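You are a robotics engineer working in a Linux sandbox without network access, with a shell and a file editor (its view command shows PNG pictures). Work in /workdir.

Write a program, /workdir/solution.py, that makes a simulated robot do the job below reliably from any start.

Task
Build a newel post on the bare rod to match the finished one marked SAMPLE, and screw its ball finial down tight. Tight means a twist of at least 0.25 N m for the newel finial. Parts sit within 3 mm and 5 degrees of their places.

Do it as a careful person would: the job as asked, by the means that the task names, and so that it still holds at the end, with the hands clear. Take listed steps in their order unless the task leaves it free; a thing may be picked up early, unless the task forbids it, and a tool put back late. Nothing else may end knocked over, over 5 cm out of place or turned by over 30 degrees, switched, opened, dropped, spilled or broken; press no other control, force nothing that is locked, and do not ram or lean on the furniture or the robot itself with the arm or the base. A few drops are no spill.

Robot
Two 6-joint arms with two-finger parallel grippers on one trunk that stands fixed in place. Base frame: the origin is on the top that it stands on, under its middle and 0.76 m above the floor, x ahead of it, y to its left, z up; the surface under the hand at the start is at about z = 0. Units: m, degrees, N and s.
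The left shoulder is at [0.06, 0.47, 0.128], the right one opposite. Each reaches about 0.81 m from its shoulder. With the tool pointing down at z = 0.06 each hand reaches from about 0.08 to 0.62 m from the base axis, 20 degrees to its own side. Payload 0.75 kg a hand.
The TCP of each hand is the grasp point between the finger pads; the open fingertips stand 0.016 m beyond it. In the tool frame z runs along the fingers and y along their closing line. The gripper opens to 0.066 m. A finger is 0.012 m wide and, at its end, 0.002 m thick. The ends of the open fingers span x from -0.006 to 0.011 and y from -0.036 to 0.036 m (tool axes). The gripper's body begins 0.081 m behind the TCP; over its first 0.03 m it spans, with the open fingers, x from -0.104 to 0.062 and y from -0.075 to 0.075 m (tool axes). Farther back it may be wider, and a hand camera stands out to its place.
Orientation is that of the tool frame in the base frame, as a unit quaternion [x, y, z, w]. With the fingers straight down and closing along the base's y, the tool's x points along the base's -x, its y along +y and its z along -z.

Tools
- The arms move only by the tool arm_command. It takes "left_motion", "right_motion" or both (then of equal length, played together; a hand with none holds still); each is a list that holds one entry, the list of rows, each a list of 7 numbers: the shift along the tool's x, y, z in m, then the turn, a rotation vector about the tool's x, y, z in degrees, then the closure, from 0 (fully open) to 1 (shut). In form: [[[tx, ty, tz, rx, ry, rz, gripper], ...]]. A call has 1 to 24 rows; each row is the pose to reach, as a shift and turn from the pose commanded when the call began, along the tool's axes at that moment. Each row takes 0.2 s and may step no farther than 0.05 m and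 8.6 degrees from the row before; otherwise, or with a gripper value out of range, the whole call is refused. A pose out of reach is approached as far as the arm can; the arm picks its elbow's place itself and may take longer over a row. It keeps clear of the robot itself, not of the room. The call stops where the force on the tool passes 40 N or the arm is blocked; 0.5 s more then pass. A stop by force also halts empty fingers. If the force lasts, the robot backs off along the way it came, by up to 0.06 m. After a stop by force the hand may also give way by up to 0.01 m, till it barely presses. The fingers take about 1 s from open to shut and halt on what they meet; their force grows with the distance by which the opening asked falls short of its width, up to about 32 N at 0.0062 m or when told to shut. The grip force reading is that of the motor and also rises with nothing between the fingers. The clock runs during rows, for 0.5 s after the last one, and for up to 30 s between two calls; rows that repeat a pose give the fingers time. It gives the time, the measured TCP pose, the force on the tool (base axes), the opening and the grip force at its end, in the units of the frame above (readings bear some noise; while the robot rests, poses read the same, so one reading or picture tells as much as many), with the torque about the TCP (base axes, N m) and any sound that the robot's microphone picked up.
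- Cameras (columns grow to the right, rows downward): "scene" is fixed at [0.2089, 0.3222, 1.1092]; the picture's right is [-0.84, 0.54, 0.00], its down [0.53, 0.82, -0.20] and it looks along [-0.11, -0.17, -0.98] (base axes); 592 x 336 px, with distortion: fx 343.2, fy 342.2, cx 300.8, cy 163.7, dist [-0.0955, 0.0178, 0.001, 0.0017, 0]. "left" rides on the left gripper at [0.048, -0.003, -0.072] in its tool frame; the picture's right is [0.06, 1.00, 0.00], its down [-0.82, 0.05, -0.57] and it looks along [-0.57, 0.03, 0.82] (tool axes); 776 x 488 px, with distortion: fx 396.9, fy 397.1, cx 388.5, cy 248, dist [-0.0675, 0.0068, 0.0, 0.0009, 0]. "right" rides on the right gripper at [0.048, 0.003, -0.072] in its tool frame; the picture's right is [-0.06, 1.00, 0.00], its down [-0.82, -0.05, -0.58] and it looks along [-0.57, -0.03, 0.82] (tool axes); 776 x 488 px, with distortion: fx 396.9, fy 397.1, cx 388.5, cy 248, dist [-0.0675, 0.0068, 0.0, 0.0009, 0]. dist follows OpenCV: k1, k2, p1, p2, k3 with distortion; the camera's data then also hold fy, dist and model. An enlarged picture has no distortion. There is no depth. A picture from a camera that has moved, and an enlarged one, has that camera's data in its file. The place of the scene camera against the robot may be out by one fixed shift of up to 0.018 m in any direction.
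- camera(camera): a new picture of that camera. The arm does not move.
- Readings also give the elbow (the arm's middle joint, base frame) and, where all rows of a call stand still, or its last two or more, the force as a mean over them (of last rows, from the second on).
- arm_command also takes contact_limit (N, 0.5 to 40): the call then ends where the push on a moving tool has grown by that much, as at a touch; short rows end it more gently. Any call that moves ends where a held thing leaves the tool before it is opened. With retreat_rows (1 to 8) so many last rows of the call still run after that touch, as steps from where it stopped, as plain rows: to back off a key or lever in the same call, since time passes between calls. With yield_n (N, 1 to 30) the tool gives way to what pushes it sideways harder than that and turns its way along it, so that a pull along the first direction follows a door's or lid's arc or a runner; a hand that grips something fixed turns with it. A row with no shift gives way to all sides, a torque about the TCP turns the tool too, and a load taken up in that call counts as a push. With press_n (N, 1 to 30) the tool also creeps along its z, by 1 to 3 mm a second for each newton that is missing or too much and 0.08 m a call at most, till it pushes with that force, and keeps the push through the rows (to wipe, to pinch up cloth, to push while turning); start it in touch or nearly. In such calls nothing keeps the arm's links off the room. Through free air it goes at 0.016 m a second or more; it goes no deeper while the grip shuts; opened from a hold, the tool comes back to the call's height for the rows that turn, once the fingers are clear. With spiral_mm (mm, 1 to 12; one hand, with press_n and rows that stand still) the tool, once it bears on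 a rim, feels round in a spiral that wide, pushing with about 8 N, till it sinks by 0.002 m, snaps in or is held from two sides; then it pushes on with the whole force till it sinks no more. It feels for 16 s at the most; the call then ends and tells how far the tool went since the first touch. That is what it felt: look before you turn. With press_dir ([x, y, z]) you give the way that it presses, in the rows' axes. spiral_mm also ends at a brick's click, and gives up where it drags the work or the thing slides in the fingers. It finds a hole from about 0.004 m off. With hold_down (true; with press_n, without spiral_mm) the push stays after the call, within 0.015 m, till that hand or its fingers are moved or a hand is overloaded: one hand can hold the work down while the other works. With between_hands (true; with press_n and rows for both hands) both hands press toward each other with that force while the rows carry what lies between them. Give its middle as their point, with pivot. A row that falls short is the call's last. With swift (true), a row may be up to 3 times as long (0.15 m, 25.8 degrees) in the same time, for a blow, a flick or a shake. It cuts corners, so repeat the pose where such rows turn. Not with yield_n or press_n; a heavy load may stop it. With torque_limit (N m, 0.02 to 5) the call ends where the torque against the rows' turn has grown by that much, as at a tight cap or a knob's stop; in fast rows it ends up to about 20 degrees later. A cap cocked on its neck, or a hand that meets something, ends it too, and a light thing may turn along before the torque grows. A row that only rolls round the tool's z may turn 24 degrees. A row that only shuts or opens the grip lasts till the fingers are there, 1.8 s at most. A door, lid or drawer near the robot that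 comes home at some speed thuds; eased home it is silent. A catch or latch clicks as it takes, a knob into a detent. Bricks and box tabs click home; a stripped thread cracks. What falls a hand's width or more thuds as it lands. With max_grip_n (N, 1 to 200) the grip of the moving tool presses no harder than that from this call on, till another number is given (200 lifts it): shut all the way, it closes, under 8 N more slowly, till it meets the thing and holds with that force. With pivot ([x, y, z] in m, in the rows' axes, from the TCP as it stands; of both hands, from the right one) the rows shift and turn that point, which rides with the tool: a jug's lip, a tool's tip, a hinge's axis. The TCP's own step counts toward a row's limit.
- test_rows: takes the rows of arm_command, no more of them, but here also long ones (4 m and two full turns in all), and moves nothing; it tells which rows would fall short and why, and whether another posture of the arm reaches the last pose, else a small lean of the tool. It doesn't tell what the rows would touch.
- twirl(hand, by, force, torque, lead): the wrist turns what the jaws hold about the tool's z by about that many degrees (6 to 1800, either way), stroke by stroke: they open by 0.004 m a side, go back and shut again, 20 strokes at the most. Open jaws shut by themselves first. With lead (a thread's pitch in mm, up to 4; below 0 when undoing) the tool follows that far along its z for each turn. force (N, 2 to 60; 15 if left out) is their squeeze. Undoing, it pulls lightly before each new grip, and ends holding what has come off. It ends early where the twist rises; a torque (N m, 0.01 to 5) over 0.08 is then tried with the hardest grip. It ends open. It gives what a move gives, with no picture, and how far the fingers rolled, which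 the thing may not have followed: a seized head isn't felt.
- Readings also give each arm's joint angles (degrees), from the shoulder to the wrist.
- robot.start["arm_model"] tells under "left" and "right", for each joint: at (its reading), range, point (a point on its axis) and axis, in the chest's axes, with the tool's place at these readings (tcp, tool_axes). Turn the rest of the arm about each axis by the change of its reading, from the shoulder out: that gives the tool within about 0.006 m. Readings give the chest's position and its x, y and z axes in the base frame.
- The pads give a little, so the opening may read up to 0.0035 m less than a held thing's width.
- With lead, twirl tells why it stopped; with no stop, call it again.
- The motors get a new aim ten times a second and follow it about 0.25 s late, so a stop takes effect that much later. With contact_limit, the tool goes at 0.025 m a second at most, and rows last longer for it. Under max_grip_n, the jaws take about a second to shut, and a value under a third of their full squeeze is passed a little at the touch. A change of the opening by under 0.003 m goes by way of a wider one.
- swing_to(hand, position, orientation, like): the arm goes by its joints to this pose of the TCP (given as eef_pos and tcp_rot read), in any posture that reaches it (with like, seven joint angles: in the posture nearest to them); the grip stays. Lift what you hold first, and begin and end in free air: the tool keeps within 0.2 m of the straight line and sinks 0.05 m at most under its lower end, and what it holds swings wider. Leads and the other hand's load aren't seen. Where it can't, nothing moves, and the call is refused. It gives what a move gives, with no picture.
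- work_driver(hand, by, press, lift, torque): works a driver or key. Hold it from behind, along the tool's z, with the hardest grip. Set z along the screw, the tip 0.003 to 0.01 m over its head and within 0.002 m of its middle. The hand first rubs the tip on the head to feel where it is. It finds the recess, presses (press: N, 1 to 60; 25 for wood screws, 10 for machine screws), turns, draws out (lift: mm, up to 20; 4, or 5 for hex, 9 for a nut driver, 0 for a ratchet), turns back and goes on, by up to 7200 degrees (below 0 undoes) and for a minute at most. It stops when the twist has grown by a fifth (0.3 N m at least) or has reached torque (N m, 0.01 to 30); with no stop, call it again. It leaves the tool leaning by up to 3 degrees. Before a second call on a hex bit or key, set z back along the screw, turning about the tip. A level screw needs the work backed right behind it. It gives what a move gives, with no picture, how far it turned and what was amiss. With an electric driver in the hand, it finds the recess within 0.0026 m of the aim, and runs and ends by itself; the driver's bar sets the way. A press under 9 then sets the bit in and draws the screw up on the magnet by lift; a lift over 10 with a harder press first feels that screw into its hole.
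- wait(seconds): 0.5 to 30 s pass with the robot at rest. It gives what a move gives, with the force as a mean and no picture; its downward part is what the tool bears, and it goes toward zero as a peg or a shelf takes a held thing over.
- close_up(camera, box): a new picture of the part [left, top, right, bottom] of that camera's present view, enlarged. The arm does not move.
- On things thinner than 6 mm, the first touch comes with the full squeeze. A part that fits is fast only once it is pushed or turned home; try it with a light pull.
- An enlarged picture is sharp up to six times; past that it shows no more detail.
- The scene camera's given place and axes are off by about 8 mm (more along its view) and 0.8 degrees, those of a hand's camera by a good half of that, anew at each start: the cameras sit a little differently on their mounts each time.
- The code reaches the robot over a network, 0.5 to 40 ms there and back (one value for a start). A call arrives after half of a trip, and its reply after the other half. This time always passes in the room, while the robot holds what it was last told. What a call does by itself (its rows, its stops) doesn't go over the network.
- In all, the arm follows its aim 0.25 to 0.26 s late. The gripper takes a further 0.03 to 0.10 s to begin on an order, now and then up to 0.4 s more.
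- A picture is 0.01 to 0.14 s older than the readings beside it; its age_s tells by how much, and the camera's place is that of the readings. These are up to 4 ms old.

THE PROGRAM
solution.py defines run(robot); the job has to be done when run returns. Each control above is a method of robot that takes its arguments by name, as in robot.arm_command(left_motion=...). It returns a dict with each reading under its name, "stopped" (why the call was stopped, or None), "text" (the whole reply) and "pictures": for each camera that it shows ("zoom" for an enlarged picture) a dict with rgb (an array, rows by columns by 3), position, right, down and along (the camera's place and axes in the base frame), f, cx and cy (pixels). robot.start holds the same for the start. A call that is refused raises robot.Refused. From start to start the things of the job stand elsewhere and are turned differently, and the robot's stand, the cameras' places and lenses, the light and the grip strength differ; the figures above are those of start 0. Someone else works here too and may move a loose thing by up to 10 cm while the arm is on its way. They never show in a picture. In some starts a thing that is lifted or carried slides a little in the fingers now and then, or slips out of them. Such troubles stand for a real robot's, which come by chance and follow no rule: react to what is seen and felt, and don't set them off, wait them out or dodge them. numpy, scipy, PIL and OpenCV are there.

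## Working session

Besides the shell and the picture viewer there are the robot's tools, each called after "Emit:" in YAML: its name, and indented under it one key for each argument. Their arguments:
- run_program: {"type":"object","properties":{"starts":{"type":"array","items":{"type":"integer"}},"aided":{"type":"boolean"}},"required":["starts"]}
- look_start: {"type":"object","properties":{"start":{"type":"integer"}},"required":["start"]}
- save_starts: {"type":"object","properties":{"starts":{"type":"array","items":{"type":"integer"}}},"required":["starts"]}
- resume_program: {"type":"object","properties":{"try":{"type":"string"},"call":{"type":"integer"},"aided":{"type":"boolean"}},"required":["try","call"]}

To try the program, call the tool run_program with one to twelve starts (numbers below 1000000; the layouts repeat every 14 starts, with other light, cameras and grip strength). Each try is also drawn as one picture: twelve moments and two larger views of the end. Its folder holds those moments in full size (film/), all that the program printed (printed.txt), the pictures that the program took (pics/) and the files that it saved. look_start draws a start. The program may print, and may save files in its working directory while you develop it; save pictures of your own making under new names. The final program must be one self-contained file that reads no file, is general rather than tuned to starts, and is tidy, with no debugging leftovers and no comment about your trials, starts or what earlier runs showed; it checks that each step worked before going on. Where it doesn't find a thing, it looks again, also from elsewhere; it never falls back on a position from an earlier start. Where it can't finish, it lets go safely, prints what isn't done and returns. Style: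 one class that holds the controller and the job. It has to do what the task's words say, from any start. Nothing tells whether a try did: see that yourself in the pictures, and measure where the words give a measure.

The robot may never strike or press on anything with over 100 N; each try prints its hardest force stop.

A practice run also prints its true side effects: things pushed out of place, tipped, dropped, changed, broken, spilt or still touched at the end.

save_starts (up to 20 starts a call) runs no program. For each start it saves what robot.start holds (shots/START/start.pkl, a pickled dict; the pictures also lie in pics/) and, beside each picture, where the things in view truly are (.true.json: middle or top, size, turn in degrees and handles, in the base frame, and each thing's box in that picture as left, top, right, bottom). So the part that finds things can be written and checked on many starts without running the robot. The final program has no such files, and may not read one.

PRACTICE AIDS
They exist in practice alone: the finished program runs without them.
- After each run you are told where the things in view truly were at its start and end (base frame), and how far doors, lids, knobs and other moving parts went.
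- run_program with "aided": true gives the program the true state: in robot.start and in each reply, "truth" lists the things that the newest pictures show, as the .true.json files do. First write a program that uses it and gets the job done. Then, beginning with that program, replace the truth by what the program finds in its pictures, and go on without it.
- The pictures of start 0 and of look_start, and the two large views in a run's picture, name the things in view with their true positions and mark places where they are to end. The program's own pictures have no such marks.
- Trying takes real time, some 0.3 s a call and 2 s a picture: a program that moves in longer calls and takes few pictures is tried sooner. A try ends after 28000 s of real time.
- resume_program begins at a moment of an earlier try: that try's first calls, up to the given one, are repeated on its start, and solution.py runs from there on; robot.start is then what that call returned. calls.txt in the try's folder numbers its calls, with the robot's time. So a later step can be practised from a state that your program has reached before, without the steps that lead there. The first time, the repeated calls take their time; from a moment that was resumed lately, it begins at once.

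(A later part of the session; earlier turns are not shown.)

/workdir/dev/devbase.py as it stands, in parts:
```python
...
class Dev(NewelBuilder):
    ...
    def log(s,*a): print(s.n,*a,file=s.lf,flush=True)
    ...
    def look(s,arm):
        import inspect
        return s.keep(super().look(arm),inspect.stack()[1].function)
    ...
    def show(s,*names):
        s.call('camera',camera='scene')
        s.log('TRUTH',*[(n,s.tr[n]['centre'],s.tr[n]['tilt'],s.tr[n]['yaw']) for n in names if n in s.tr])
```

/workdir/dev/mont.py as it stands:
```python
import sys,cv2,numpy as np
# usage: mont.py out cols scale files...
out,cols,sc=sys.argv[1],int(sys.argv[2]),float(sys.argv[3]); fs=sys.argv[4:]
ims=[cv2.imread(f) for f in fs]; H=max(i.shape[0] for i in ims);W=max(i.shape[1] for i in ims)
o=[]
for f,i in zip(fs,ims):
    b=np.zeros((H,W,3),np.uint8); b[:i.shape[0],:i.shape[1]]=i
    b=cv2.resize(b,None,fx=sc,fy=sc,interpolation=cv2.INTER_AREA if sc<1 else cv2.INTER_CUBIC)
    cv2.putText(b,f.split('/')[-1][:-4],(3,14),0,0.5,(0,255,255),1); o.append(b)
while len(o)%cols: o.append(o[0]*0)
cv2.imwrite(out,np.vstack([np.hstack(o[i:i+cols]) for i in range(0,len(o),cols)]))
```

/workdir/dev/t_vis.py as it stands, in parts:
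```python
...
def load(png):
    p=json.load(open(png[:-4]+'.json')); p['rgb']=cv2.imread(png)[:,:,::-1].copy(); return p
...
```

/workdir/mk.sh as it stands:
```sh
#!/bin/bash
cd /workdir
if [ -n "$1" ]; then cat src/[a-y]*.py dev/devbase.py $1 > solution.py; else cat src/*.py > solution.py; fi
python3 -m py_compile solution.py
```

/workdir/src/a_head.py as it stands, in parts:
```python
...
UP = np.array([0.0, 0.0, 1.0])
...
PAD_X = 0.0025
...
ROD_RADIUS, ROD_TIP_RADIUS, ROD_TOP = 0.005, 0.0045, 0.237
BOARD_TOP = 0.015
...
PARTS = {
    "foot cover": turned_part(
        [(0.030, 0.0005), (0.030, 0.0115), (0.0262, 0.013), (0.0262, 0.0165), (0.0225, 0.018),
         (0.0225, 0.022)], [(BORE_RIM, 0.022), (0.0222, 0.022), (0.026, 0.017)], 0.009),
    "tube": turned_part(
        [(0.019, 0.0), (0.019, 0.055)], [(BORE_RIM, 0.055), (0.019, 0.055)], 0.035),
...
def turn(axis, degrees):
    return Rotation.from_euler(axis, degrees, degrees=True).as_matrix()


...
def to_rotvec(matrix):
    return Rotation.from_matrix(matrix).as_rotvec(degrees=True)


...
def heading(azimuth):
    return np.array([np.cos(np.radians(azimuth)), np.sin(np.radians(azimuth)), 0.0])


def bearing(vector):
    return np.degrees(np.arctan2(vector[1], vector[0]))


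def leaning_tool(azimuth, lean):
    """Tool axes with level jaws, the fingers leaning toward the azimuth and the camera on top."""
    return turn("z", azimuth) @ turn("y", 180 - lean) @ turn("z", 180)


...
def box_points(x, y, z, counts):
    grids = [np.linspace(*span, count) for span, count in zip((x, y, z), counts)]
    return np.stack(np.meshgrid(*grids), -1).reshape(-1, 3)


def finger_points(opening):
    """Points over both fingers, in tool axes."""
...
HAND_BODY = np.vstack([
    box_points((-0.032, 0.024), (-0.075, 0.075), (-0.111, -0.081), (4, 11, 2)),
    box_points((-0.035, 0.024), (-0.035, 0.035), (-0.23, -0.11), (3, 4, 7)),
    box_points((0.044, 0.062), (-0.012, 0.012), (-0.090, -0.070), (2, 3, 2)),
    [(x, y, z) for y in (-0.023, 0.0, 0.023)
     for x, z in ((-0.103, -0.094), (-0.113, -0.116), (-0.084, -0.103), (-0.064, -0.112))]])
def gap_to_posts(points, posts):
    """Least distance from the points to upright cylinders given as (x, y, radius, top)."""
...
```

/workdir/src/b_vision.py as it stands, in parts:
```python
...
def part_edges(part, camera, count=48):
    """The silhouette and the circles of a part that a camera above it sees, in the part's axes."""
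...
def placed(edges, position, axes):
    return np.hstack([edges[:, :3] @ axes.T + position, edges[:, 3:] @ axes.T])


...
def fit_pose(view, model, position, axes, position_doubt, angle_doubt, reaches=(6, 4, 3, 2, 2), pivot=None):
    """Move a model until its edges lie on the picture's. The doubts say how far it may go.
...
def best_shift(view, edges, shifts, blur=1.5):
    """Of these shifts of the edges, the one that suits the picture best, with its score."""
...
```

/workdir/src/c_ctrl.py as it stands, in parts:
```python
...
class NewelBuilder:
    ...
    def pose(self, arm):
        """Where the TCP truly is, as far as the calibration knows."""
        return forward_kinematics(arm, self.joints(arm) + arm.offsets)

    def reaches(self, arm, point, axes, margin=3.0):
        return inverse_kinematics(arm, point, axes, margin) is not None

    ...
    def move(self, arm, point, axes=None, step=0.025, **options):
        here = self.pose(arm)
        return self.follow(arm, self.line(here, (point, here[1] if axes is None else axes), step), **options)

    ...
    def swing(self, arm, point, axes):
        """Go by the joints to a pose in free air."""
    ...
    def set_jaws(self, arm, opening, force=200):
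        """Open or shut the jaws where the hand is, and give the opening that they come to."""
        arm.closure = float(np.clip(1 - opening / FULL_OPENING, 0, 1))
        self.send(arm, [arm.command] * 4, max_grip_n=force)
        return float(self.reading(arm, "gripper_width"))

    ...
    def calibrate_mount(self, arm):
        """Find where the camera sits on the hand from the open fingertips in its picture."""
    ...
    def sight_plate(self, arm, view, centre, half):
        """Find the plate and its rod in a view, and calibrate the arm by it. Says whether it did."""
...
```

```bash
cd /workdir && cat src/c_ctrl.py dev/devbase.py dev/e5.py dev/t_vis.py src/z_tail.py
```

```text
# ---------------------------------------------------------------- the controller and the job

class JobError(Exception):
    """A step that can't be finished."""


class NewelBuilder:
    """Drives the robot and builds the post."""

    def __init__(self, robot):
        self.robot = robot
        self.readings = robot.start
        self.arms = [self.describe_arm(hand) for hand in ("left", "right")]
        self.plate = None           # position and yaw of the plate with the bare rod
        self.sample = None          # position of the sample
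        self.loose = {}             # where each part that is still to be fitted stands
        self.stack = []             # the parts on the rod, from the bottom up

    def describe_arm(self, hand):
        model, picture = self.robot.start["arm_model"][hand], self.robot.start["pictures"][hand]
        tcp, tool = np.array(self.readings[hand + "_eef_pos"]), np.array(model["tool_axes"]).T
        camera = make_view(picture)
        return SimpleNamespace(
            hand=hand, sense=np.sign(model["axis"][0][2]), closure=0.0,
            shoulder=np.add(self.readings["chest position"], model["point"][1]),
            command=(tcp, tool), sag=JOINT_SAG.copy(), trend=np.zeros(6), offsets=np.zeros(6),
            mount=tool.T @ (camera.position - tcp), mount_axes=tool.T @ camera.axes,
            mount_twist=np.zeros(3), sightings=[], plate=None)

    # ------------------------------------------------------------ moving

    def call(self, control, **arguments):
        reply = getattr(self.robot, control)(**arguments)
        if "left_eef_pos" in reply:
            self.readings = reply
        return reply

    def reading(self, arm, name):
        return np.array(self.readings[f"{arm.hand}_{name}"], float)

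    def joints(self, arm):
        """The joint readings, made finer with the TCP reading."""
        coarse = np.delete(self.reading(arm, "joint angles"), 2)
        fine = inverse_kinematics(arm, self.reading(arm, "eef_pos"), forward_kinematics(arm, coarse)[1])
        return fine if fine is not None and np.abs(fine - coarse).max() < 2 else coarse

    def pose(self, arm):
        """Where the TCP truly is, as far as the calibration knows."""
        return forward_kinematics(arm, self.joints(arm) + arm.offsets)

    def reaches(self, arm, point, axes, margin=3.0):
        return inverse_kinematics(arm, point, axes, margin) is not None

    def aim(self, arm, q, point, axes):
        """The joint readings of a pose, and the command that gets there from q against friction."""
        goal = inverse_kinematics(arm, point, axes)
        if goal is None:
            raise JobError(f"the {arm.hand} arm can't reach {np.round(point, 3)}")
        goal = goal - arm.offsets
        arm.trend = np.where(np.abs(goal - q) > 0.03, np.sign(goal - q), arm.trend)
        return goal, goal + arm.sag + arm.trend * JOINT_PLAY

    def learn_sag(self, arm, before):
        """Update how far the joints rest from their command, from the move just made."""
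        q = self.joints(arm)
        commanded = inverse_kinematics(arm, *arm.command)
        if commanded is not None and np.abs(commanded - q).max() < 12:
            lag = commanded - q
            sliding = (q - before) * arm.trend > 0.06
            arm.sag = np.where(sliding, lag - arm.trend * JOINT_PLAY,
                               np.clip(arm.sag, lag - JOINT_PLAY, lag + JOINT_PLAY))

    def send(self, arm, poses, **options):
        """Command a run of poses as rows, and keep track of the pose commanded last."""
        reply, rows, last = None, [], arm.command
        for point, axes in poses:
            spin = to_rotvec(last[1].T @ axes)
            count = int(max(np.linalg.norm(point - last[0]) / 0.048, np.linalg.norm(spin) / 8.3)) + 1
            rows += [(last[0] + (point - last[0]) * i / count, last[1] @ from_rotvec(spin * i / count))
                     for i in range(1, count + 1)]
            last = point, axes
        for first in range(0, len(rows), 20):
            origin, frame = arm.command
            motion = [[*map(float, frame.T @ (point - origin)), *map(float, to_rotvec(frame.T @ axes)),
                       arm.closure] for point, axes in rows[first:first + 20]]
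            reply = self.call("arm_command", **{arm.hand + "_motion": [motion]}, **options)
            arm.command = rows[first:first + 20][-1]
            if reply["stopped"]:
                self.forget_command(arm)
                break
        return reply

    def forget_command(self, arm):
        """After a stop, or a move that the robot steered itself, the command is where the arm is."""
        arm.command = forward_kinematics(arm, self.joints(arm) + JOINT_SAG)
        arm.sag = JOINT_SAG.copy()

    def follow(self, arm, path, free=True, **options):
        """Take the true TCP through these poses. In free air the arm's sag is learnt on the way."""
        q = before = self.joints(arm)
        commands = []
        for point, axes in path:
            before = q
            q, command = self.aim(arm, q, point, axes)
            commands.append(forward_kinematics(arm, command))
        start = self.joints(arm)
        reply = self.send(arm, commands, **options)
        if free and not reply["stopped"]:
            self.learn_sag(arm, start if len(path) < 3 else before - 2 * (q - before))
        return reply

    def line(self, start, end, step=0.025, angle=6.0):
        """Poses on the straight way between two poses."""
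        spin = to_rotvec(start[1].T @ end[1])
        count = int(max(np.linalg.norm(end[0] - start[0]) / step, np.linalg.norm(spin) / angle)) + 1
        return [(start[0] + (end[0] - start[0]) * t, start[1] @ from_rotvec(spin * t))
                for t in np.arange(1, count + 1) / count]

    def move(self, arm, point, axes=None, step=0.025, **options):
        here = self.pose(arm)
        return self.follow(arm, self.line(here, (point, here[1] if axes is None else axes), step), **options)

    def settle(self, arm, point, axes, tolerance=0.0007, step=0.01):
        """Move to a pose in free air and correct until the readings agree with it."""
        for _ in range(4):
            self.move(arm, point, axes, step)
            reached = self.pose(arm)
            if (np.linalg.norm(reached[0] - point) < tolerance
                    and np.linalg.norm(to_rotvec(reached[1].T @ axes)) < 0.8):
                break

    def swing(self, arm, point, axes):
        """Go by the joints to a pose in free air."""
        before = self.joints(arm)
        _, command = self.aim(arm, before, point, axes)
        command = np.clip(command, JOINT_LOW + 0.5, JOINT_HIGH - 0.5)
        position, frame = forward_kinematics(arm, command)
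        reply = self.call("swing_to", hand=arm.hand, position=position.tolist(),
                          orientation=Rotation.from_matrix(frame).as_quat().tolist(),
                          like=np.insert(command, 2, 0).tolist())
        arm.command, arm.sag = (position, frame), JOINT_SAG.copy()
        if reply["stopped"]:
            self.forget_command(arm)
            raise JobError(f"the {arm.hand} arm was stopped on its way: {reply['stopped']}")

    def set_jaws(self, arm, opening, force=200):
        """Open or shut the jaws where the hand is, and give the opening that they come to."""
        arm.closure = float(np.clip(1 - opening / FULL_OPENING, 0, 1))
        self.send(arm, [arm.command] * 4, max_grip_n=force)
        return float(self.reading(arm, "gripper_width"))

    # ------------------------------------------------------------ seeing

    def camera_pose(self, arm, q, offsets, twist):
        tcp, tool = forward_kinematics(arm, q + offsets)
        tips = np.array([PAD_X, 0, 0.016])
        mount = tips + from_rotvec(twist) @ (arm.mount - tips)
        return tcp + tool @ mount, tool @ from_rotvec(twist) @ arm.mount_axes

    def look(self, arm):
        """A picture from the hand's camera, at its calibrated pose and with the fingers masked."""
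        picture = self.call("camera", camera=arm.hand)["pictures"][arm.hand]
        q = self.joints(arm)
        view = make_view(picture, *self.camera_pose(arm, q, arm.offsets, arm.mount_twist))
        view.q, view.tool = q, self.pose(arm)
        opening = float(self.reading(arm, "gripper_width"))
        for side in (-1, 1):
            outline = FINGER_OUTLINE * [1, side, 1] + [0, side * opening / 2, 0]
            a, b, c, d = project(view, outline @ view.tool[1].T + view.tool[0])
            corners = np.array([b + 900 * unit(a - b), b, c, c + 900 * unit(d - c)])
            cv2.fillPoly(view.blind, [corners.round().astype(np.int32)], 1)
        view.blind = cv2.dilate(view.blind, np.ones((9, 9), np.uint8))
        return view

    def calibrate_mount(self, arm):
        """Find where the camera sits on the hand from the open fingertips in its picture."""
        picture = self.call("camera", camera=arm.hand)["pictures"][arm.hand]
        view = make_view(picture, arm.mount, arm.mount_axes)
        edges = finger_edges(float(self.reading(arm, "gripper_width")))
        shifts = box_points((-0.014, 0.014), (-0.014, 0.014), (-0.012, 0.012), (41, 41, 13)) @ view.axes.T
        shift, _ = best_shift(view, edges, shifts)
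        fit = fit_pose(view, lambda camera: edges, shift, np.eye(3), 0.003, 0.01, reaches=(4, 3, 2))
        if fit.support > 0.6:
            arm.mount = arm.mount - fit.position
        return fit.support > 0.6

    def stack_top(self):
        return PLATE_TOP + sum(PARTS[name].height for name in self.stack)

    def post_edges(self, camera):
        """The plate and the bare length of the rod."""
        return np.vstack([plate_edges(), rod_edges(camera, min(self.stack_top(), ROD_TOP - 0.005))])

    def sight_plate(self, arm, view, centre, half):
        """Find the plate and its rod in a view, and calibrate the arm by it. Says whether it did."""
        score, position, yaw = search_plate(view, centre, half)
        if score < 0.3:
            return False
        fit = fit_pose(view, lambda camera: plate_edges(), position, turn("z", yaw), 0.03, 5, (8, 6, 4, 3))
        fit = fit_pose(view, self.post_edges, fit.position, fit.axes, 0.01, 2, (8, 6, 4, 3, 2, 2))
        on_rod = slice(len(plate_edges()), None)
        if fit.support < 0.6 or fit.confirmed[on_rod].mean() < 0.4:
            return False
        arm.plate = arm.plate or SimpleNamespace(position=position, yaw=yaw)
        square = turn("z", 90 * np.round((arm.plate.yaw - bearing(fit.axes[:, 0])) / 90))
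        axes = fit.axes @ square
        arm.sightings.append((view.q, axes.T @ (view.position - fit.position), axes.T @ view.axes))
        self.calibrate_joints(arm)
        return True

    def calibrate_joints(self, arm):
        """Fit the joints' offsets and the plate's place to all the arm's sightings of the plate."""
        def misfit(x):
            plate, flat = np.array([x[9], x[10], 0]) / 1000, turn("z", x[11])
            errors = [x[:3] / 0.7, x[3:6] / 3, x[6:9] / 0.4]
            for q, position, axes in arm.sightings:
                expected = self.camera_pose(arm, q, x[:6], x[6:9])
                errors += [(plate + flat @ position - expected[0]) / 0.0015,
                           to_rotvec(flat @ axes @ expected[1].T) / 0.3]
            return np.concatenate(errors)

        guess = np.r_[arm.offsets, arm.mount_twist, 1000 * arm.plate.position[:2], arm.plate.yaw]
        x = least_squares(misfit, guess).x
        arm.offsets, arm.mount_twist = x[:6], x[6:9]
        arm.plate = SimpleNamespace(position=np.array([x[9], x[10], 0]) / 1000, yaw=x[11])

    def scene_view(self, centre, half):
        """An enlarged view from the scene camera of the bench around a point."""
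        whole = make_view(self.robot.start["pictures"]["scene"])
        rim = project(whole, circle_edges(centre, half, 16)[:, :3])
        size = np.array(whole.blind.shape[::-1])
        low, high = np.clip(rim.min(0), 0, size - 40), np.clip(rim.max(0), 40, size)
        reply = self.call("close_up", camera="scene", box=[int(v) for v in (*low, *high)])
        return make_view(reply["pictures"]["zoom"])


import pickle, time
np.set_printoptions(precision=1,suppress=True,linewidth=200)
class Dev(NewelBuilder):
    def __init__(s,robot):
        s.n=0; s.lf=open('dev.log','w'); s.tr={}; s.nv=0
        super().__init__(robot); s.upd(robot.start)
    def upd(s,r):
        for t in r.get('truth') or []:
            if t['name'].startswith('newel'): s.tr[t['name'][6:]]=t
    def log(s,*a): print(s.n,*a,file=s.lf,flush=True)
    def call(s,control,**k):
        r=super().call(control,**k); s.n+=1; s.upd(r); s.last=r
        if 'left_eef_pos' in r:
            h=k.get('hand') or ('right' if 'right_motion' in k else 'left')
            a=s.arms[h=='right']; p,R=s.pose(a)
            extra=[l for l in r['text'].split('\n') if not l.startswith(('t:','left_','right_','chest','left joints','right joints'))]
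            s.log(control,h[0],'t',r['t'],'p',p*1000,'az %.0f lean %.1f'%(bearing(np.cross(UP,R[:,1])),np.degrees(np.arccos(-R[2,2]))),'F',r[h+'_contact_force'],'w %.1f'%(1000*r[h+'_gripper_width']),r[h+'_finger_force'],{x:y for x,y in k.items() if x not in ('left_motion','right_motion','position','orientation','like','hand')} or '',' | '.join(extra))
        return r
    def keep(s,v,tag,**more):
        d={k:x for k,x in vars(v).items() if k not in ('gradient','rgb')}; d.update(more)
        d['png']=cv2.imencode('.png',np.clip(v.rgb*0.6,0,255).astype(np.uint8))[1]; d['truth']=dict(s.tr)
        pickle.dump(d,open('view_%03d_%s.pkl'%(s.n,tag),'wb')); return v
    def look(s,arm):
        import inspect
        return s.keep(super().look(arm),inspect.stack()[1].function)
    def scene_view(s,c,h): return s.keep(super().scene_view(c,h),'scene',centre_=c)
    def show(s,*names):
        s.call('camera',camera='scene')
        s.log('TRUTH',*[(n,s.tr[n]['centre'],s.tr[n]['tilt'],s.tr[n]['yaw']) for n in names if n in s.tr])
def run(robot):
    d=Dev(robot); L,R=d.arms
    c=np.array([*d.tr['foot plate']['centre'][:2],0])
    for y in (-0.27,0,0.27): d.scene_view(np.array([0.14,y,0.02]),0.2)
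    def hover(a,spot,z,az,lean,back):
        T=leaning_tool(az,lean); return np.array([*(spot-back*heading(az))[:2],z]),T
    for k,(az,lean,back,z) in enumerate(((-105,40,.06,.33),(-150,45,.05,.29),(-125,25,.04,.28))):
        d.swing(L,*hover(L,c,z,az,lean,back))
        if k==0: m=L.mount; d.log('mount',d.calibrate_mount(L),(L.mount-m)*1000)
        d.log('plate',d.sight_plate(L,d.look(L),c,0.07),L.offsets,L.mount_twist,L.plate and (L.plate.position-c)*1000)
    B=np.array([0.09,0.21,0])
    for az,lean,back,z in ((-180,45,.07,.27),(-100,45,.07,.27),(-140,45,.0,.33)):
        d.swing(L,*hover(L,B,z,az,lean,back)); d.look(L)
    for k,(az,lean,back,z) in enumerate(((110,40,.06,.34),(160,40,.05,.32),(135,20,.04,.32))):
        d.swing(R,*hover(R,c,z,az,lean,back))
        if k==0: m=R.mount; d.log('mount',d.calibrate_mount(R),(R.mount-m)*1000)
        d.log('plate',d.sight_plate(R,d.look(R),c,0.07),R.offsets,R.mount_twist,R.plate and (R.plate.position-c)*1000)
    d.move(R,np.array([0.3,-0.15,0.32]))
    d.swing(R,np.array([0.33,-0.3,0.2]),turn('z',180)@turn('y',180-45)); d.look(R)
import sys,json,glob,pickle,time
exec(open('/workdir/src/a_head.py').read()+open('/workdir/src/b_vision.py').read())
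np.set_printoptions(precision=2,suppress=True,linewidth=170)
def load(png):
    p=json.load(open(png[:-4]+'.json')); p['rgb']=cv2.imread(png)[:,:,::-1].copy(); return p
def truth(s): return {t['name'][6:]:t for t in json.load(open(f'/workdir/shots/{s%14}/pics/000_scene.true.json'))['things'] if 'newel' in t['name']}
def draw(im,view,edges,fit=None,S=1):
    u=project(view,edges[:,:3])
    for i,a in enumerate(u):
        c=(0,255,0) if fit is None or len(fit.confirmed)!=len(u) or fit.confirmed[i] else ((0,0,255) if fit.visible[i] else (255,0,0))
        cv2.circle(im,(int((a[0]+.5)*S),int((a[1]+.5)*S)),1,c,-1)
if __name__=='__main__':
  T=truth(4)
  for f in ('runs/003_start4/pics/003_zoom.png','runs/005_start4/pics/023_left.png'):
    v=make_view(load(f)); t=time.time()
    g,sc,sh=part_scores(v,PARTS,(0.09,0.21),0.17,BOARD_TOP); print(time.time()-t)
    for n in PARTS:
        k=np.unravel_index(sc[n].argmax(),sc[n].shape); off=g[k][:2]-T[n]['centre'][:2]
        loc=[sc[n][np.linalg.norm(g[...,:2]-T[m]['centre'][:2],axis=2)<.03].max() for m in PARTS]
        print('%10s'%n,off*1000,'%.2f %.2f'%(sc[n][k],sh[n][k]),np.array(loc))
  for f in ('runs/003_start4/pics/001_zoom.png','runs/003_start4/pics/002_zoom.png','runs/006_start7/pics/003_left.png'):
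    v=make_view(load(f)); t=time.time(); print(search_plate(v,(0.14,-.28 if '001' in f else 0),0.12),time.time()-t)

def run(robot):
    NewelBuilder(robot).run()
```

View /workdir/start0/pics/000_scene.png

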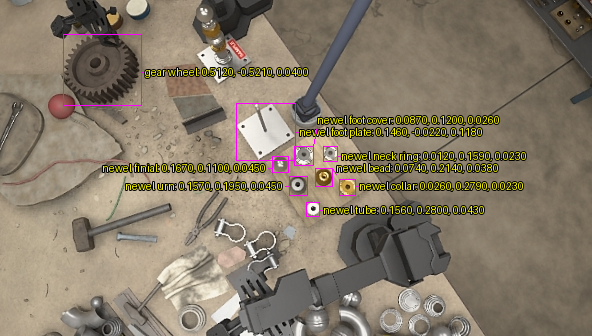

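```bash
cd /workdir && cat shots/4/pics/000_scene.true.json | python3 -c "
import json,sys
d=json.load(sys.stdin)
print(d.keys())
for t in d['things']: print(t)
" | cut -c1-330; cat runs/008_start5/dev.log | cut -c1-220 | head -40; ls runs/008_start5
```

```text
dict_keys(['time_s', 'things'])
{'name': 'newel foot plate', 'centre': [0.132, -0.032, 0.118], 'size': [0.14, 0.14, 0.237], 'yaw': -88.0, 'tilt': 0, 'foot_top_z': [0.0, 0.237], 'box': [200, 150, 262, 216]}
{'name': 'newel foot cover', 'centre': [0.095, 0.136, 0.026], 'size': [0.06, 0.06, 0.022], 'yaw': -83.0, 'tilt': 0, 'foot_top_z': [0.015, 0.037], 'box': [283, 173, 305, 196]}
{'name': 'newel tube', 'centre': [0.143, 0.303, 0.043], 'size': [0.038, 0.038, 0.055], 'yaw': -83.0, 'tilt': 0, 'foot_top_z': [0.015, 0.07], 'box': [346, 201, 363, 221]}
{'name': 'newel collar', 'centre': [0.014, 0.286, 0.023], 'size': [0.051, 0.051, 0.016], 'yaw': -83.0, 'tilt': 0, 'foot_top_z': [0.015, 0.031], 'box': [345, 158, 364, 177]}
{'name': 'newel urn', 'centre': [0.154, 0.219, 0.045], 'size': [0.058, 0.058, 0.06], 'yaw': -83.0, 'tilt': 0, 'foot_top_z': [0.015, 0.075], 'box': [311, 197, 333, 219]}
{'name': 'newel bead', 'centre': [0.07, 0.228, 0.038], 'size': [0.053, 0.053, 0.046], 'yaw': -83.0, 'tilt': 0, 'foot_top_z': [0.015, 0.061], 'box': [320, 170, 341, 190]}
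{'name': 'newel neck ring', 'centre': [0.015, 0.166, 0.023], 'size': [0.044, 0.044, 0.016], 'yaw': -83.0, 'tilt': 0, 'foot_top_z': [0.015, 0.031], 'box': [303, 151, 319, 168]}
{'name': 'newel finial', 'centre': [0.175, 0.136, 0.045], 'size': [0.047, 0.046, 0.059], 'yaw': -83.0, 'tilt': 0, 'foot_top_z': [0.015, 0.074], 'box': [279, 200, 297, 219]}
{'name': 'gear wheel', 'centre': [0.512, -0.521, 0.04], 'size': [0.236, 0.236, 0.08], 'yaw': -90.0, 'tilt': 0, 'foot_top_z': [0.0, 0.08], 'box': [-8, 234, 60, 334]}
{'name': 'cement flake', 'centre': [0.394, -0.38, 0.002], 'size': [0.013, 0.008, 0.004], 'yaw': 29.0, 'tilt': 0, 'foot_top_z': [0.0, 0.004]}
{'name': 'cement flake', 'centre': [0.458, -0.39, 0.002], 'size': [0.021, 0.01, 0.003], 'yaw': 71.0, 'tilt': 0, 'foot_top_z': [0.0, 0.003]}
{'name': 'cement flake', 'centre': [0.448, -0.354, 0.002], 'size': [0.023, 0.011, 0.004], 'yaw': 48.0, 'tilt': 0, 'foot_top_z': [0.0, 0.004]}
{'name': 'cement flake', 'centre': [0.482, -0.376, 0.002], 'size': [0.015, 0.008, 0.003], 'yaw': -57.0, 'tilt': 0, 'foot_top_z': [0.0, 0.003]}
{'name': 'cement flake', 'centre': [0.487, -0.335, 0.002], 'size': [0.021, 0.012, 0.004], 'yaw': 35.0, 'tilt': 0, 'foot_top_z': [0.0, 0.004], 'box': [80, 288, 85, 296]}
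{'name': 'stained base cover', 'centre': [0.394, 0.487, 0.014], 'size': [0.066, 0.065, 0.015], 'yaw': -32.0, 'tilt': 152, 'foot_top_z': [-0.008, 0.036], 'box': [400, 313, 421, 341]}
{'name': 'wire end', 'centre': [0.461, -0.314, 0.001], 'size': [0.035, 0.007, 0.002], 'yaw': -47.0, 'tilt': 0, 'foot_top_z': [0.0, 0.002]}
4 swing_to l t 2.4 p [172.   45.8 331. ] az -105 lean 40.3 F [-3.2, 7.0, -3.2] w 66.1 0.1  
5 mount True [-7.9 -6.   1.1]
6 plate True [-0.   0.   0.  -1.5  1.2 -0.2] [ 0. -0.  0.] [2.1 1.2 0. ]
7 swing_to l t 4.7 p [200.8  14.2 287.9] az -150 lean 44.6 F [-10.0, 13.8, -7.7] w 66.1 0.1  
8 plate True [-0.   0.2 -0.1 -0.4  2.  -2.4] [-0.  -0.1  0. ] [-4.7  1.5  0. ]
9 swing_to l t 6.4 p [178.6  22.1 280.2] az -125 lean 25.1 F [7.1, -15.2, 9.1] w 66.1 0.0  
10 plate True [ 0.   0.2 -0.1 -0.3  2.  -2.6] [-0.1 -0.1  0. ] [-5.1  1.5  0. ]
11 swing_to l t 8.6 p [159.8 211.1 272.3] az 180 lean 44.5 F [6.4, -8.2, 2.5] w 66.1 0.1  
13 swing_to l t 10.4 p [ 99.3 281.6 274.3] az -100 lean 45.7 F [2.9, -2.9, 7.7] w 66.1 0.0  
15 swing_to l t 11.8 p [ 89.5 211.1 330.9] az -140 lean 44.7 F [-4.1, 5.5, -8.6] w 66.1 0.0  
17 swing_to r t 14.2 p [176.6 -68.1 344.3] az 110 lean 40.4 F [3.1, 2.3, -3.2] w 65.9 0.0  
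18 mount True [-7.9 -6.6  5.5]
19 plate True [ 0.   0.   0.  -1.1  2.   0.6] [ 0.  -0.1  0. ] [-2.6 -5.8  0. ]
20 swing_to r t 16.7 p [204.5 -28.5 319.5] az 160 lean 40.0 F [-12.0, -14.9, -11.7] w 65.9 0.0  
21 plate True [ 0.   0.3 -0.2 -1.6  1.6  1.4] [0.1 0.  0. ] [ 0.5 -3.5  0. ]
22 swing_to r t 18.4 p [184.3 -38.5 318.3] az 135 lean 19.9 F [8.3, 16.1, 9.8] w 65.9 0.1  
23 plate True [ 0.   0.4 -0.1 -1.5  1.4  1.2] [ 0.1 -0.2  0. ] [ 0.7 -2.9  0. ]
24 arm_command r t 20.9 p [ 299.  -149.5  321.6] az 135 lean 20.1 F [-10.0, -8.5, -9.7] w 65.9 0.1  
25 swing_to r t 24.7 p [ 329.7 -302.3  197.6] az -0 lean 45.3 F [-0.6, 1.0, 2.9] w 65.9 0.1  
calls.txt
dev.log
film
film.png
pics
printed.txt
solution.py
view_001_scene.pkl
view_002_scene.pkl
view_003_scene.pkl
view_006_run.pkl
view_008_run.pkl
view_010_run.pkl
view_012_run.pkl
view_014_run.pkl
view_016_run.pkl
view_019_run.pkl
view_021_run.pkl
view_023_run.pkl
view_026_run.pkl
```

```bash
cd /workdir && cat >> dev/devbase.py <<'EOF'

def hover(spot,z,az,lean,back):
    return np.array([*(spot-back*heading(az))[:2],z]),leaning_tool(az,lean)
EOF
cat > dev/e6.py <<'EOF'
GZ=0.008
def fit_part(d,L,name,pos,axes=np.eye(3),doubt=(.004,.004,.002),ad=0.01,search=0.012):
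    v=d.look(L); part=PARTS[name]
    e=placed(part_edges(part,(v.position-pos)@axes),pos,axes)
    n=int(search/0.0007)*2+1
    sh,sc=best_shift(v,e,box_points((-search,search),(-search,search),(0,0),(n,n,1)))
    f=fit_pose(v,lambda c:part_edges(part,c),pos+sh,axes,doubt,ad,pivot=part.grip*UP)
    d.log('fit',name,f.position*1000,'sup %.2f sc %.2f'%(f.support,sc),'tilt',to_rotvec(f.axes))
    return f
def run(robot):
    d=Dev(robot); L,R=d.arms
    c=np.array([*d.tr['foot plate']['centre'][:2],0])
    for k,(az,lean,back,z) in enumerate(((-105,40,.06,.33),(-150,45,.05,.29),(-125,25,.04,.28))):
        d.swing(L,*hover(c,z,az,lean,back))
        if k==0: m=L.mount; d.log('mount',d.calibrate_mount(L),(L.mount-m)*1000)
        d.log('plate',d.sight_plate(L,d.look(L),c,0.07),L.offsets,L.mount_twist,L.plate and (L.plate.position-c)*1000)
    name='foot cover'; part=PARTS[name]
    d.show(name)
    best=[]
    for lean in (45,38,30,24,18):
        for az in range(-200,-60,5):
            T=leaning_tool(az,lean); p=np.array([*d.tr[name]['centre'][:2],BOARD_TOP+0.012])-T@[PAD_X,0,GZ]
            if not d.reaches(L,p,T): continue
            posts=[(*d.tr[n]['centre'][:2],PARTS[n].radius,BOARD_TOP+PARTS[n].height) for n in PARTS if n!=name]+[(*c[:2],.005,.237),(0,0,.05,.04),(0,0,.035,.09),(0,0,.02,1)]
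            best.append((lean,gap_to_posts(np.vstack([finger_points(.066),HAND_BODY])@T.T+p,posts),az))
        d.log(max(b for b in best if b[0]==lean))
    lean,gap,az=max(b for b in best if b[1]>0.008)
    lean,gap,az=max(b for b in best if b[0]==24)
    T=leaning_tool(az,lean)
    pos=np.array([*d.tr[name]['centre'][:2],BOARD_TOP])
    def gp(pos): return pos+0.012*UP-T@[PAD_X,0,GZ]
    d.swing(L,gp(pos)+0.2*UP,T)
    d.move(L,gp(pos)+0.1*UP,T); d.show(name); pos=np.array([*d.tr[name]['centre'][:2],BOARD_TOP])
    pos=fit_part(d,L,name,pos,search=.025).position
    d.move(L,gp(pos)+0.04*UP,T); pos=fit_part(d,L,name,pos).position
    d.move(L,gp(pos)+0.02*UP,T,0.01); pos=fit_part(d,L,name,pos).position
    d.move(L,gp(pos),T,0.005); pos=fit_part(d,L,name,pos).position
    d.log('goal',gp(pos)*1000)
    d.set_jaws(L,0,15); d.show(name)
    pos=fit_part(d,L,name,pos).position
    p,A=d.pose(L); hp,hA=A.T@(pos-p),A.T
    d.log('in hand',hp*1000)
    d.move(L,p+0.1*UP,A); d.show(name)
    p,A=d.pose(L); f=fit_part(d,L,name,p+A@hp,A@hA,.003,3); d.log('in hand',A.T@(f.position-p)*1000)
    d.move(L,p+0.15*UP,A)
    az=-125
    W=turn('z',az-bearing(np.cross(UP,A[:,1])))@hA.T
    d.log(W,leaning_tool(az,lean))
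    def tp(bottom): return bottom-W@hp
    tip=L.plate.position+ROD_TOP*UP
    d.move(L,tp(tip+0.03*UP-0.06*heading(az)),W)
    d.log('plate',d.sight_plate(L,d.look(L),c,0.07),L.offsets,L.mount_twist,L.plate and (L.plate.position-c)*1000)
    p,A=d.pose(L); f=fit_part(d,L,name,p+A@hp,A@hA,.003,3); d.log('in hand',A.T@(f.position-p)*1000)
    tip=L.plate.position+ROD_TOP*UP
    for h in (.03,.018,.008,.004):
        d.move(L,tp(tip+h*UP),W,.006 if h<.03 else .02); d.log('goal',tp(tip+h*UP)*1000); d.show(name,'foot plate'); d.look(L)
    for h in (-.004,-.012,-.025):
        d.move(L,tp(tip+h*UP),W,.003,free=False); d.log('goal',tp(tip+h*UP)*1000); d.show(name,'foot plate'); d.look(L)
EOF
./mk.sh dev/e6.py
```

```text
(no output)
```

Emit:
run_program:
  starts: [5]
  aided: true

```text
start 5: the program crashed; ended at 7 s after 8 calls; force stops 0; side effects: none; picture: runs/009_start5/film.png
truly, at the start (base frame, m): newel foot plate middle [0.156, -0.011, 0.118], turned -90.0 degrees; newel foot cover middle [0.09, 0.125, 0.026], turned -90.0 degrees; newel tube middle [0.16, 0.285, 0.043], turned -90.0 degrees; newel collar middle [0.03, 0.285, 0.023], turned -90.0 degrees; newel urn middle [0.16, 0.2, 0.045], turned -90.0 degrees; newel bead middle [0.078, 0.22, 0.038], turned -90.0 degrees; newel neck ring middle [0.015, 0.165, 0.023], turned -90.0 degrees; newel finial middle [0.17, 0.115, 0.045], turned -90.0 degrees; gear wheel middle [0.512, -0.521, 0.04], turned -90.0 degrees; cement flake middle [0.394, -0.38, 0.002], turned 29.0 degrees; cement flake middle [0.458, -0.39, 0.002], turned 71.0 degrees; cement flake middle [0.448, -0.354, 0.002], turned 48.0 degrees; cement flake middle [0.482, -0.376, 0.002], turned -57.0 degrees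; wire end middle [0.461, -0.314, 0.001], turned -47.0 degrees; cement flake middle [0.426, -0.3, 0.002], turned 13.0 degrees; rusty plate middle [0.296, -0.332, 0.002], turned -90.0 degrees
truly, at the end (base frame, m): newel foot plate middle [0.156, -0.011, 0.118], turned -90.0 degrees; newel foot cover middle [0.09, 0.125, 0.026], turned -90.0 degrees; newel tube middle [0.16, 0.285, 0.043], turned -90.0 degrees; newel collar middle [0.03, 0.285, 0.023], turned -90.0 degrees; newel urn middle [0.16, 0.2, 0.045], turned -90.0 degrees; newel bead middle [0.078, 0.22, 0.038], turned -90.0 degrees; newel neck ring middle [0.015, 0.165, 0.023], turned -90.0 degrees; newel finial middle [0.17, 0.115, 0.045], turned -90.0 degrees; gear wheel middle [0.512, -0.521, 0.04], turned -90.0 degrees; cement flake middle [0.394, -0.38, 0.002], turned 29.0 degrees; cement flake middle [0.458, -0.39, 0.002], turned 71.0 degrees; cement flake middle [0.448, -0.354, 0.002], turned 48.0 degrees; cement flake middle [0.482, -0.376, 0.002], turned -57.0 degrees; wire end middle [0.461, -0.314, 0.001], turned -47.0 degrees; cement flake middle [0.426, -0.3, 0.002], turned 13.0 degrees; rusty plate middle [0.296, -0.332, 0.002], turned -90.0 degrees
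Traceback (most recent call last):
  File "solution.py", line 723, in run
    lean,gap,az=max(b for b in best if b[1]>0.008)
                ~~~^^^^^^^^^^^^^^^^^^^^^^^^^^^^^^^
ValueError: max() iterable argument is empty
```

```bash
cd /workdir && tail -7 runs/009_start5/dev.log | cut -c1-200
```

```text
7 plate True [ 0.   0.2  0.  -0.3  2.  -2.7] [-0.1 -0.1  0. ] [-5.3  1.4  0. ]
8 TRUTH ('foot cover', [0.09, 0.125, 0.026], 0, -90.0)
8 (45, np.float64(7.690311443627959e-05), -65)
8 (38, np.float64(0.00514532662692525), -65)
8 (30, np.float64(0.005974871677820948), -65)
8 (24, np.float64(0.006481641662883417), -100)
8 (18, np.float64(0.007358508221455339), -170)
```

```bash
cd /workdir && sed -i '/b\[1\]>0.008/d' dev/e6.py && ./mk.sh dev/e6.py
```

```text
(no output)
```

Emit:
run_program:
  starts: [5]
  aided: true

```text
start 5: the program ran to its end; ended at 32 s after 49 calls; force stops 0; side effects: newel cover is still touched; picture: runs/010_start5/film.png
truly, at the start (base frame, m): newel foot plate middle [0.156, -0.011, 0.118], turned -90.0 degrees; newel foot cover middle [0.09, 0.125, 0.026], turned -90.0 degrees; newel tube middle [0.16, 0.285, 0.043], turned -90.0 degrees; newel collar middle [0.03, 0.285, 0.023], turned -90.0 degrees; newel urn middle [0.16, 0.2, 0.045], turned -90.0 degrees; newel bead middle [0.078, 0.22, 0.038], turned -90.0 degrees; newel neck ring middle [0.015, 0.165, 0.023], turned -90.0 degrees; newel finial middle [0.17, 0.115, 0.045], turned -90.0 degrees; gear wheel middle [0.512, -0.521, 0.04], turned -90.0 degrees; cement flake middle [0.394, -0.38, 0.002], turned 29.0 degrees; cement flake middle [0.458, -0.39, 0.002], turned 71.0 degrees; cement flake middle [0.448, -0.354, 0.002], turned 48.0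 degrees; cement flake middle [0.482, -0.376, 0.002], turned -57.0 degrees; wire end middle [0.461, -0.314, 0.001], turned -47.0 degrees; cement flake middle [0.426, -0.3, 0.002], turned 13.0 degrees; rusty plate middle [0.296, -0.332, 0.002], turned -90.0 degrees
truly, at the end (base frame, m): newel foot plate middle [0.156, -0.011, 0.118], turned -90.0 degrees; newel foot cover middle [0.156, -0.011, 0.226], turned -115.0 degrees; newel tube middle [0.16, 0.285, 0.043], turned -90.0 degrees; newel collar middle [0.03, 0.285, 0.023], turned -90.0 degrees; newel urn middle [0.16, 0.2, 0.045], turned -90.0 degrees; newel bead middle [0.078, 0.22, 0.038], turned -90.0 degrees; newel neck ring middle [0.015, 0.165, 0.023], turned -90.0 degrees; newel finial middle [0.17, 0.115, 0.045], turned -90.0 degrees; gear wheel middle [0.512, -0.521, 0.04], turned -90.0 degrees; cement flake middle [0.394, -0.38, 0.002], turned 29.0 degrees; cement flake middle [0.458, -0.39, 0.002], turned 71.0 degrees; cement flake middle [0.448, -0.354, 0.002], turned 48.0 degrees; cement flake middle [0.482, -0.376, 0.002], turned -57.0 degrees; wire end middle [0.461, -0.314, 0.001], turned -47.0 degrees; cement flake middle [0.426, -0.3, 0.002], turned 13.0 degrees; rusty plate middle [0.296, -0.332, 0.002], turned -90.0 degrees
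```

```bash
cd /workdir && tail -n +14 runs/010_start5/dev.log | cut -c1-260
```

```text
9 swing_to l t 8.6 p [ 91.4 131.6 238.4] az -100 lean 24.9 F [2.4, -9.9, 5.6] w 66.1 0.2  
10 arm_command l t 10.2 p [ 89.  130.3 133.5] az -100 lean 24.4 F [1.4, -1.2, 4.7] w 66.1 0.0  
11 TRUTH ('foot cover', [0.09, 0.125, 0.026], 0, -90.0)
12 fit foot cover [ 83.8 125.9  11.4] sup 0.85 sc 0.52 tilt [-0. -0. -0.]
13 arm_command l t 11.7 p [ 85.8 131.   70.5] az -100 lean 23.8 F [1.1, -2.1, 5.4] w 66.1 0.0  
14 fit foot cover [ 83.5 125.9  12. ] sup 0.67 sc 0.66 tilt [-0. -0. -0.]
15 arm_command l t 13.0 p [ 85.2 130.6  49.8] az -100 lean 23.8 F [1.0, -2.2, 6.9] w 66.1 0.1  
16 fit foot cover [ 83.3 125.7  12.6] sup 0.55 sc 0.62 tilt [-0. -0.  0.]
17 arm_command l t 14.5 p [ 83.1 132.1  31.6] az -100 lean 24.2 F [1.4, -1.8, 8.6] w 66.1 0.0  
18 fit foot cover [ 82.8 125.7  13. ] sup 0.48 sc 0.57 tilt [ 0. -0. -0.]
18 goal [ 83.7 131.1  31.3]
19 arm_command l t 17.0 p [ 82.6 131.7  31.6] az -100 lean 24.4 F [1.7, 1.2, 10.4] w 58.5 16.1 {'max_grip_n': 15} 
20 TRUTH ('foot cover', [0.089, 0.125, 0.026], 0, -90.0)
21 fit foot cover [ 81.5 125.6  13.6] sup 0.51 sc 0.52 tilt [-0. -0.  0.]
21 in hand [-1.8  0.  18.9]
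22 arm_command l t 18.7 p [ 83.7 132.3 135.5] az -100 lean 24.8 F [0.6, -0.8, -7.7] w 58.5 16.2  
23 TRUTH ('foot cover', [0.089, 0.125, 0.13], 1, -90.0)
24 fit foot cover [ 83.6 126.1 118.2] sup 0.57 sc 0.52 tilt [-0.3 -2.9  0.1]
24 in hand [-1.7 -0.8 18.3]
25 arm_command l t 20.7 p [ 83.6 129.3 278.8] az -99 lean 24.0 F [0.9, 7.5, -8.5] w 58.5 16.3  
25 [[-0.5 -0.8 -0.2]
 [-0.7  0.6 -0.3]
 [ 0.4  0.  -0.9]] [[-0.5 -0.8 -0.2]
 [-0.7  0.6 -0.3]
 [ 0.4  0.  -0.9]]
26 arm_command l t 22.6 p [191.   44.6 285.5] az -125 lean 24.6 F [-3.7, 7.0, -5.8] w 58.5 16.3  
27 plate False [-0.   0.2 -0.  -0.3  2.  -2.7] [-0.1 -0.1  0. ] [-5.3  1.4  0. ]
28 fit foot cover [187.1  41.4 267.2] sup 0.55 sc 0.52 tilt [ -1.3  -0.1 -25.5]
28 in hand [-3.2  1.2 18.6]
29 arm_command l t 24.5 p [154.9  -3.5 284.8] az -125 lean 24.3 F [-5.4, 15.6, -11.4] w 58.5 15.8  
29 goal [154.3  -4.5 285. ]
30 TRUTH ('foot cover', [0.156, -0.01, 0.28], 0, -115.0) ('foot plate', [0.156, -0.011, 0.118], 0, -90.0)
32 arm_command l t 25.5 p [153.   -6.  273.2] az -125 lean 24.5 F [7.2, -17.0, 7.8] w 58.5 16.3  
32 goal [154.3  -4.5 273. ]
33 TRUTH ('foot cover', [0.154, -0.012, 0.268], 0, -115.0) ('foot plate', [0.156, -0.011, 0.118], 0, -90.0)
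35 arm_command l t 26.5 p [155.7  -3.4 262.5] az -125 lean 24.9 F [6.1, -17.7, 7.7] w 58.5 15.7  
35 goal [154.3  -4.5 263. ]
36 TRUTH ('foot cover', [0.157, -0.01, 0.257], 1, -115.0) ('foot plate', [0.156, -0.011, 0.118], 0, -90.0)
38 arm_command l t 27.3 p [153.1  -4.2 257.8] az -125 lean 23.9 F [1.5, -1.0, 5.1] w 58.5 15.5  
38 goal [154.3  -4.5 259. ]
39 TRUTH ('foot cover', [0.154, -0.011, 0.252], 0, -115.0) ('foot plate', [0.156, -0.011, 0.118], 0, -90.0)
41 arm_command l t 28.5 p [155.9  -4.6 253.4] az -125 lean 24.8 F [6.7, -16.9, 6.4] w 58.5 16.0  
41 goal [154.3  -4.5 251. ]
42 TRUTH ('foot cover', [0.157, -0.011, 0.248], 1, -115.0) ('foot plate', [0.156, -0.011, 0.118], 0, -90.0)
44 arm_command l t 29.9 p [155.1  -4.4 246.1] az -125 lean 24.8 F [6.4, -15.9, 6.5] w 58.5 16.0  
44 goal [154.3  -4.5 243. ]
45 TRUTH ('foot cover', [0.157, -0.011, 0.241], 1, -115.0) ('foot plate', [0.156, -0.011, 0.118], 0, -90.0)
47 arm_command l t 31.6 p [155.   -5.  231.7] az -125 lean 24.7 F [5.9, -14.8, 5.6] w 58.5 15.6  
47 goal [154.3  -4.5 230. ]
48 TRUTH ('foot cover', [0.156, -0.011, 0.226], 0, -115.0) ('foot plate', [0.156, -0.011, 0.118], 0, -90.0)
```

```bash
cd /workdir && ls runs/010_start5/pics | tr '\n' ' ' && python3 dev/mont.py v.png 3 0.85 runs/010_start5/pics/{012,018,021,027,037,049}_left.png
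```

```text
000_left.json 000_left.png 000_right.json 000_right.png 000_scene.json 000_scene.png 002_left.json 002_left.png 003_left.json 003_left.png 005_left.json 005_left.png 008_left.json 008_left.png 009_scene.json 009_scene.png 012_scene.json 012_scene.png 013_left.json 013_left.png 015_left.json 015_left.png 017_left.json 017_left.png 019_left.json 019_left.png 022_scene.json 022_scene.png 023_left.json 023_left.png 025_scene.json 025_scene.png 026_left.json 026_left.png 029_left.json 029_left.png 030_left.json 030_left.png 033_scene.json 033_scene.png 034_left.json 034_left.png 036_scene.json 036_scene.png 037_left.json 037_left.png 039_scene.json 039_scene.png 040_left.json 040_left.png 042_scene.json 042_scene.png 043_left.json 043_left.png 045_scene.json 045_scene.png 046_left.json 046_left.png 048_scene.json 048_scene.png 049_left.json 049_left.png 051_scene.json 051_scene.png 052_left.json 052_left.png [ WARN:0@0.007] global loadsave.cpp:275 findDecoder imread_('runs/010_start5/pics/012_left.png'): can't open/read file: check file path/integrity
[ WARN:0@0.008] global loadsave.cpp:275 findDecoder imread_('runs/010_start5/pics/018_left.png'): can't open/read file: check file path/integrity
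[ WARN:0@0.008] global loadsave.cpp:275 findDecoder imread_('runs/010_start5/pics/021_left.png'): can't open/read file: check file path/integrity
[ WARN:0@0.008] global loadsave.cpp:275 findDecoder imread_('runs/010_start5/pics/027_left.png'): can't open/read file: check file path/integrity
Traceback (most recent call last):
  File "/workdir/dev/mont.py", line 4, in <module>
    ims=[cv2.imread(f) for f in fs]; H=max(i.shape[0] for i in ims);W=max(i.shape[1] for i in ims)
                                       ~~~^^^^^^^^^^^^^^^^^^^^^^^^^
  File "/workdir/dev/mont.py", line 4, in <genexpr>
    ims=[cv2.imread(f) for f in fs]; H=max(i.shape[0] for i in ims);W=max(i.shape[1] for i in ims)
                                           ^^^^^^^
AttributeError: 'NoneType' object has no attribute 'shape'
```

View /workdir/v.png

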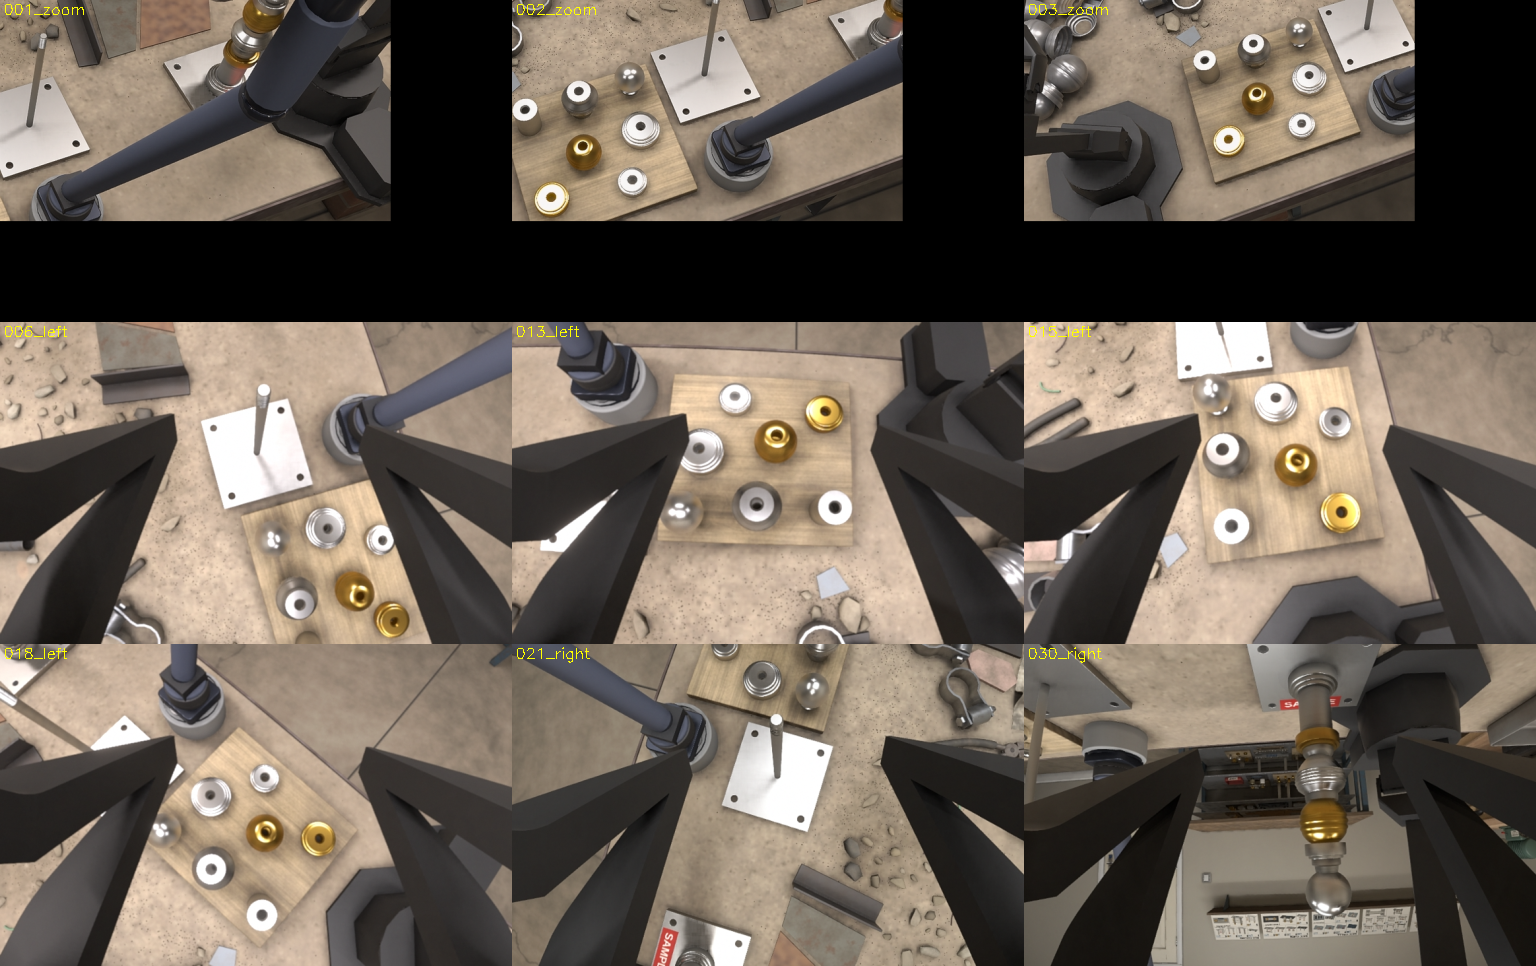

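```bash
cd /workdir && python3 dev/mont.py v.png 3 0.66 runs/010_start5/pics/{013,019,023,029,040,052}_left.png
```

```text
(no output)
```

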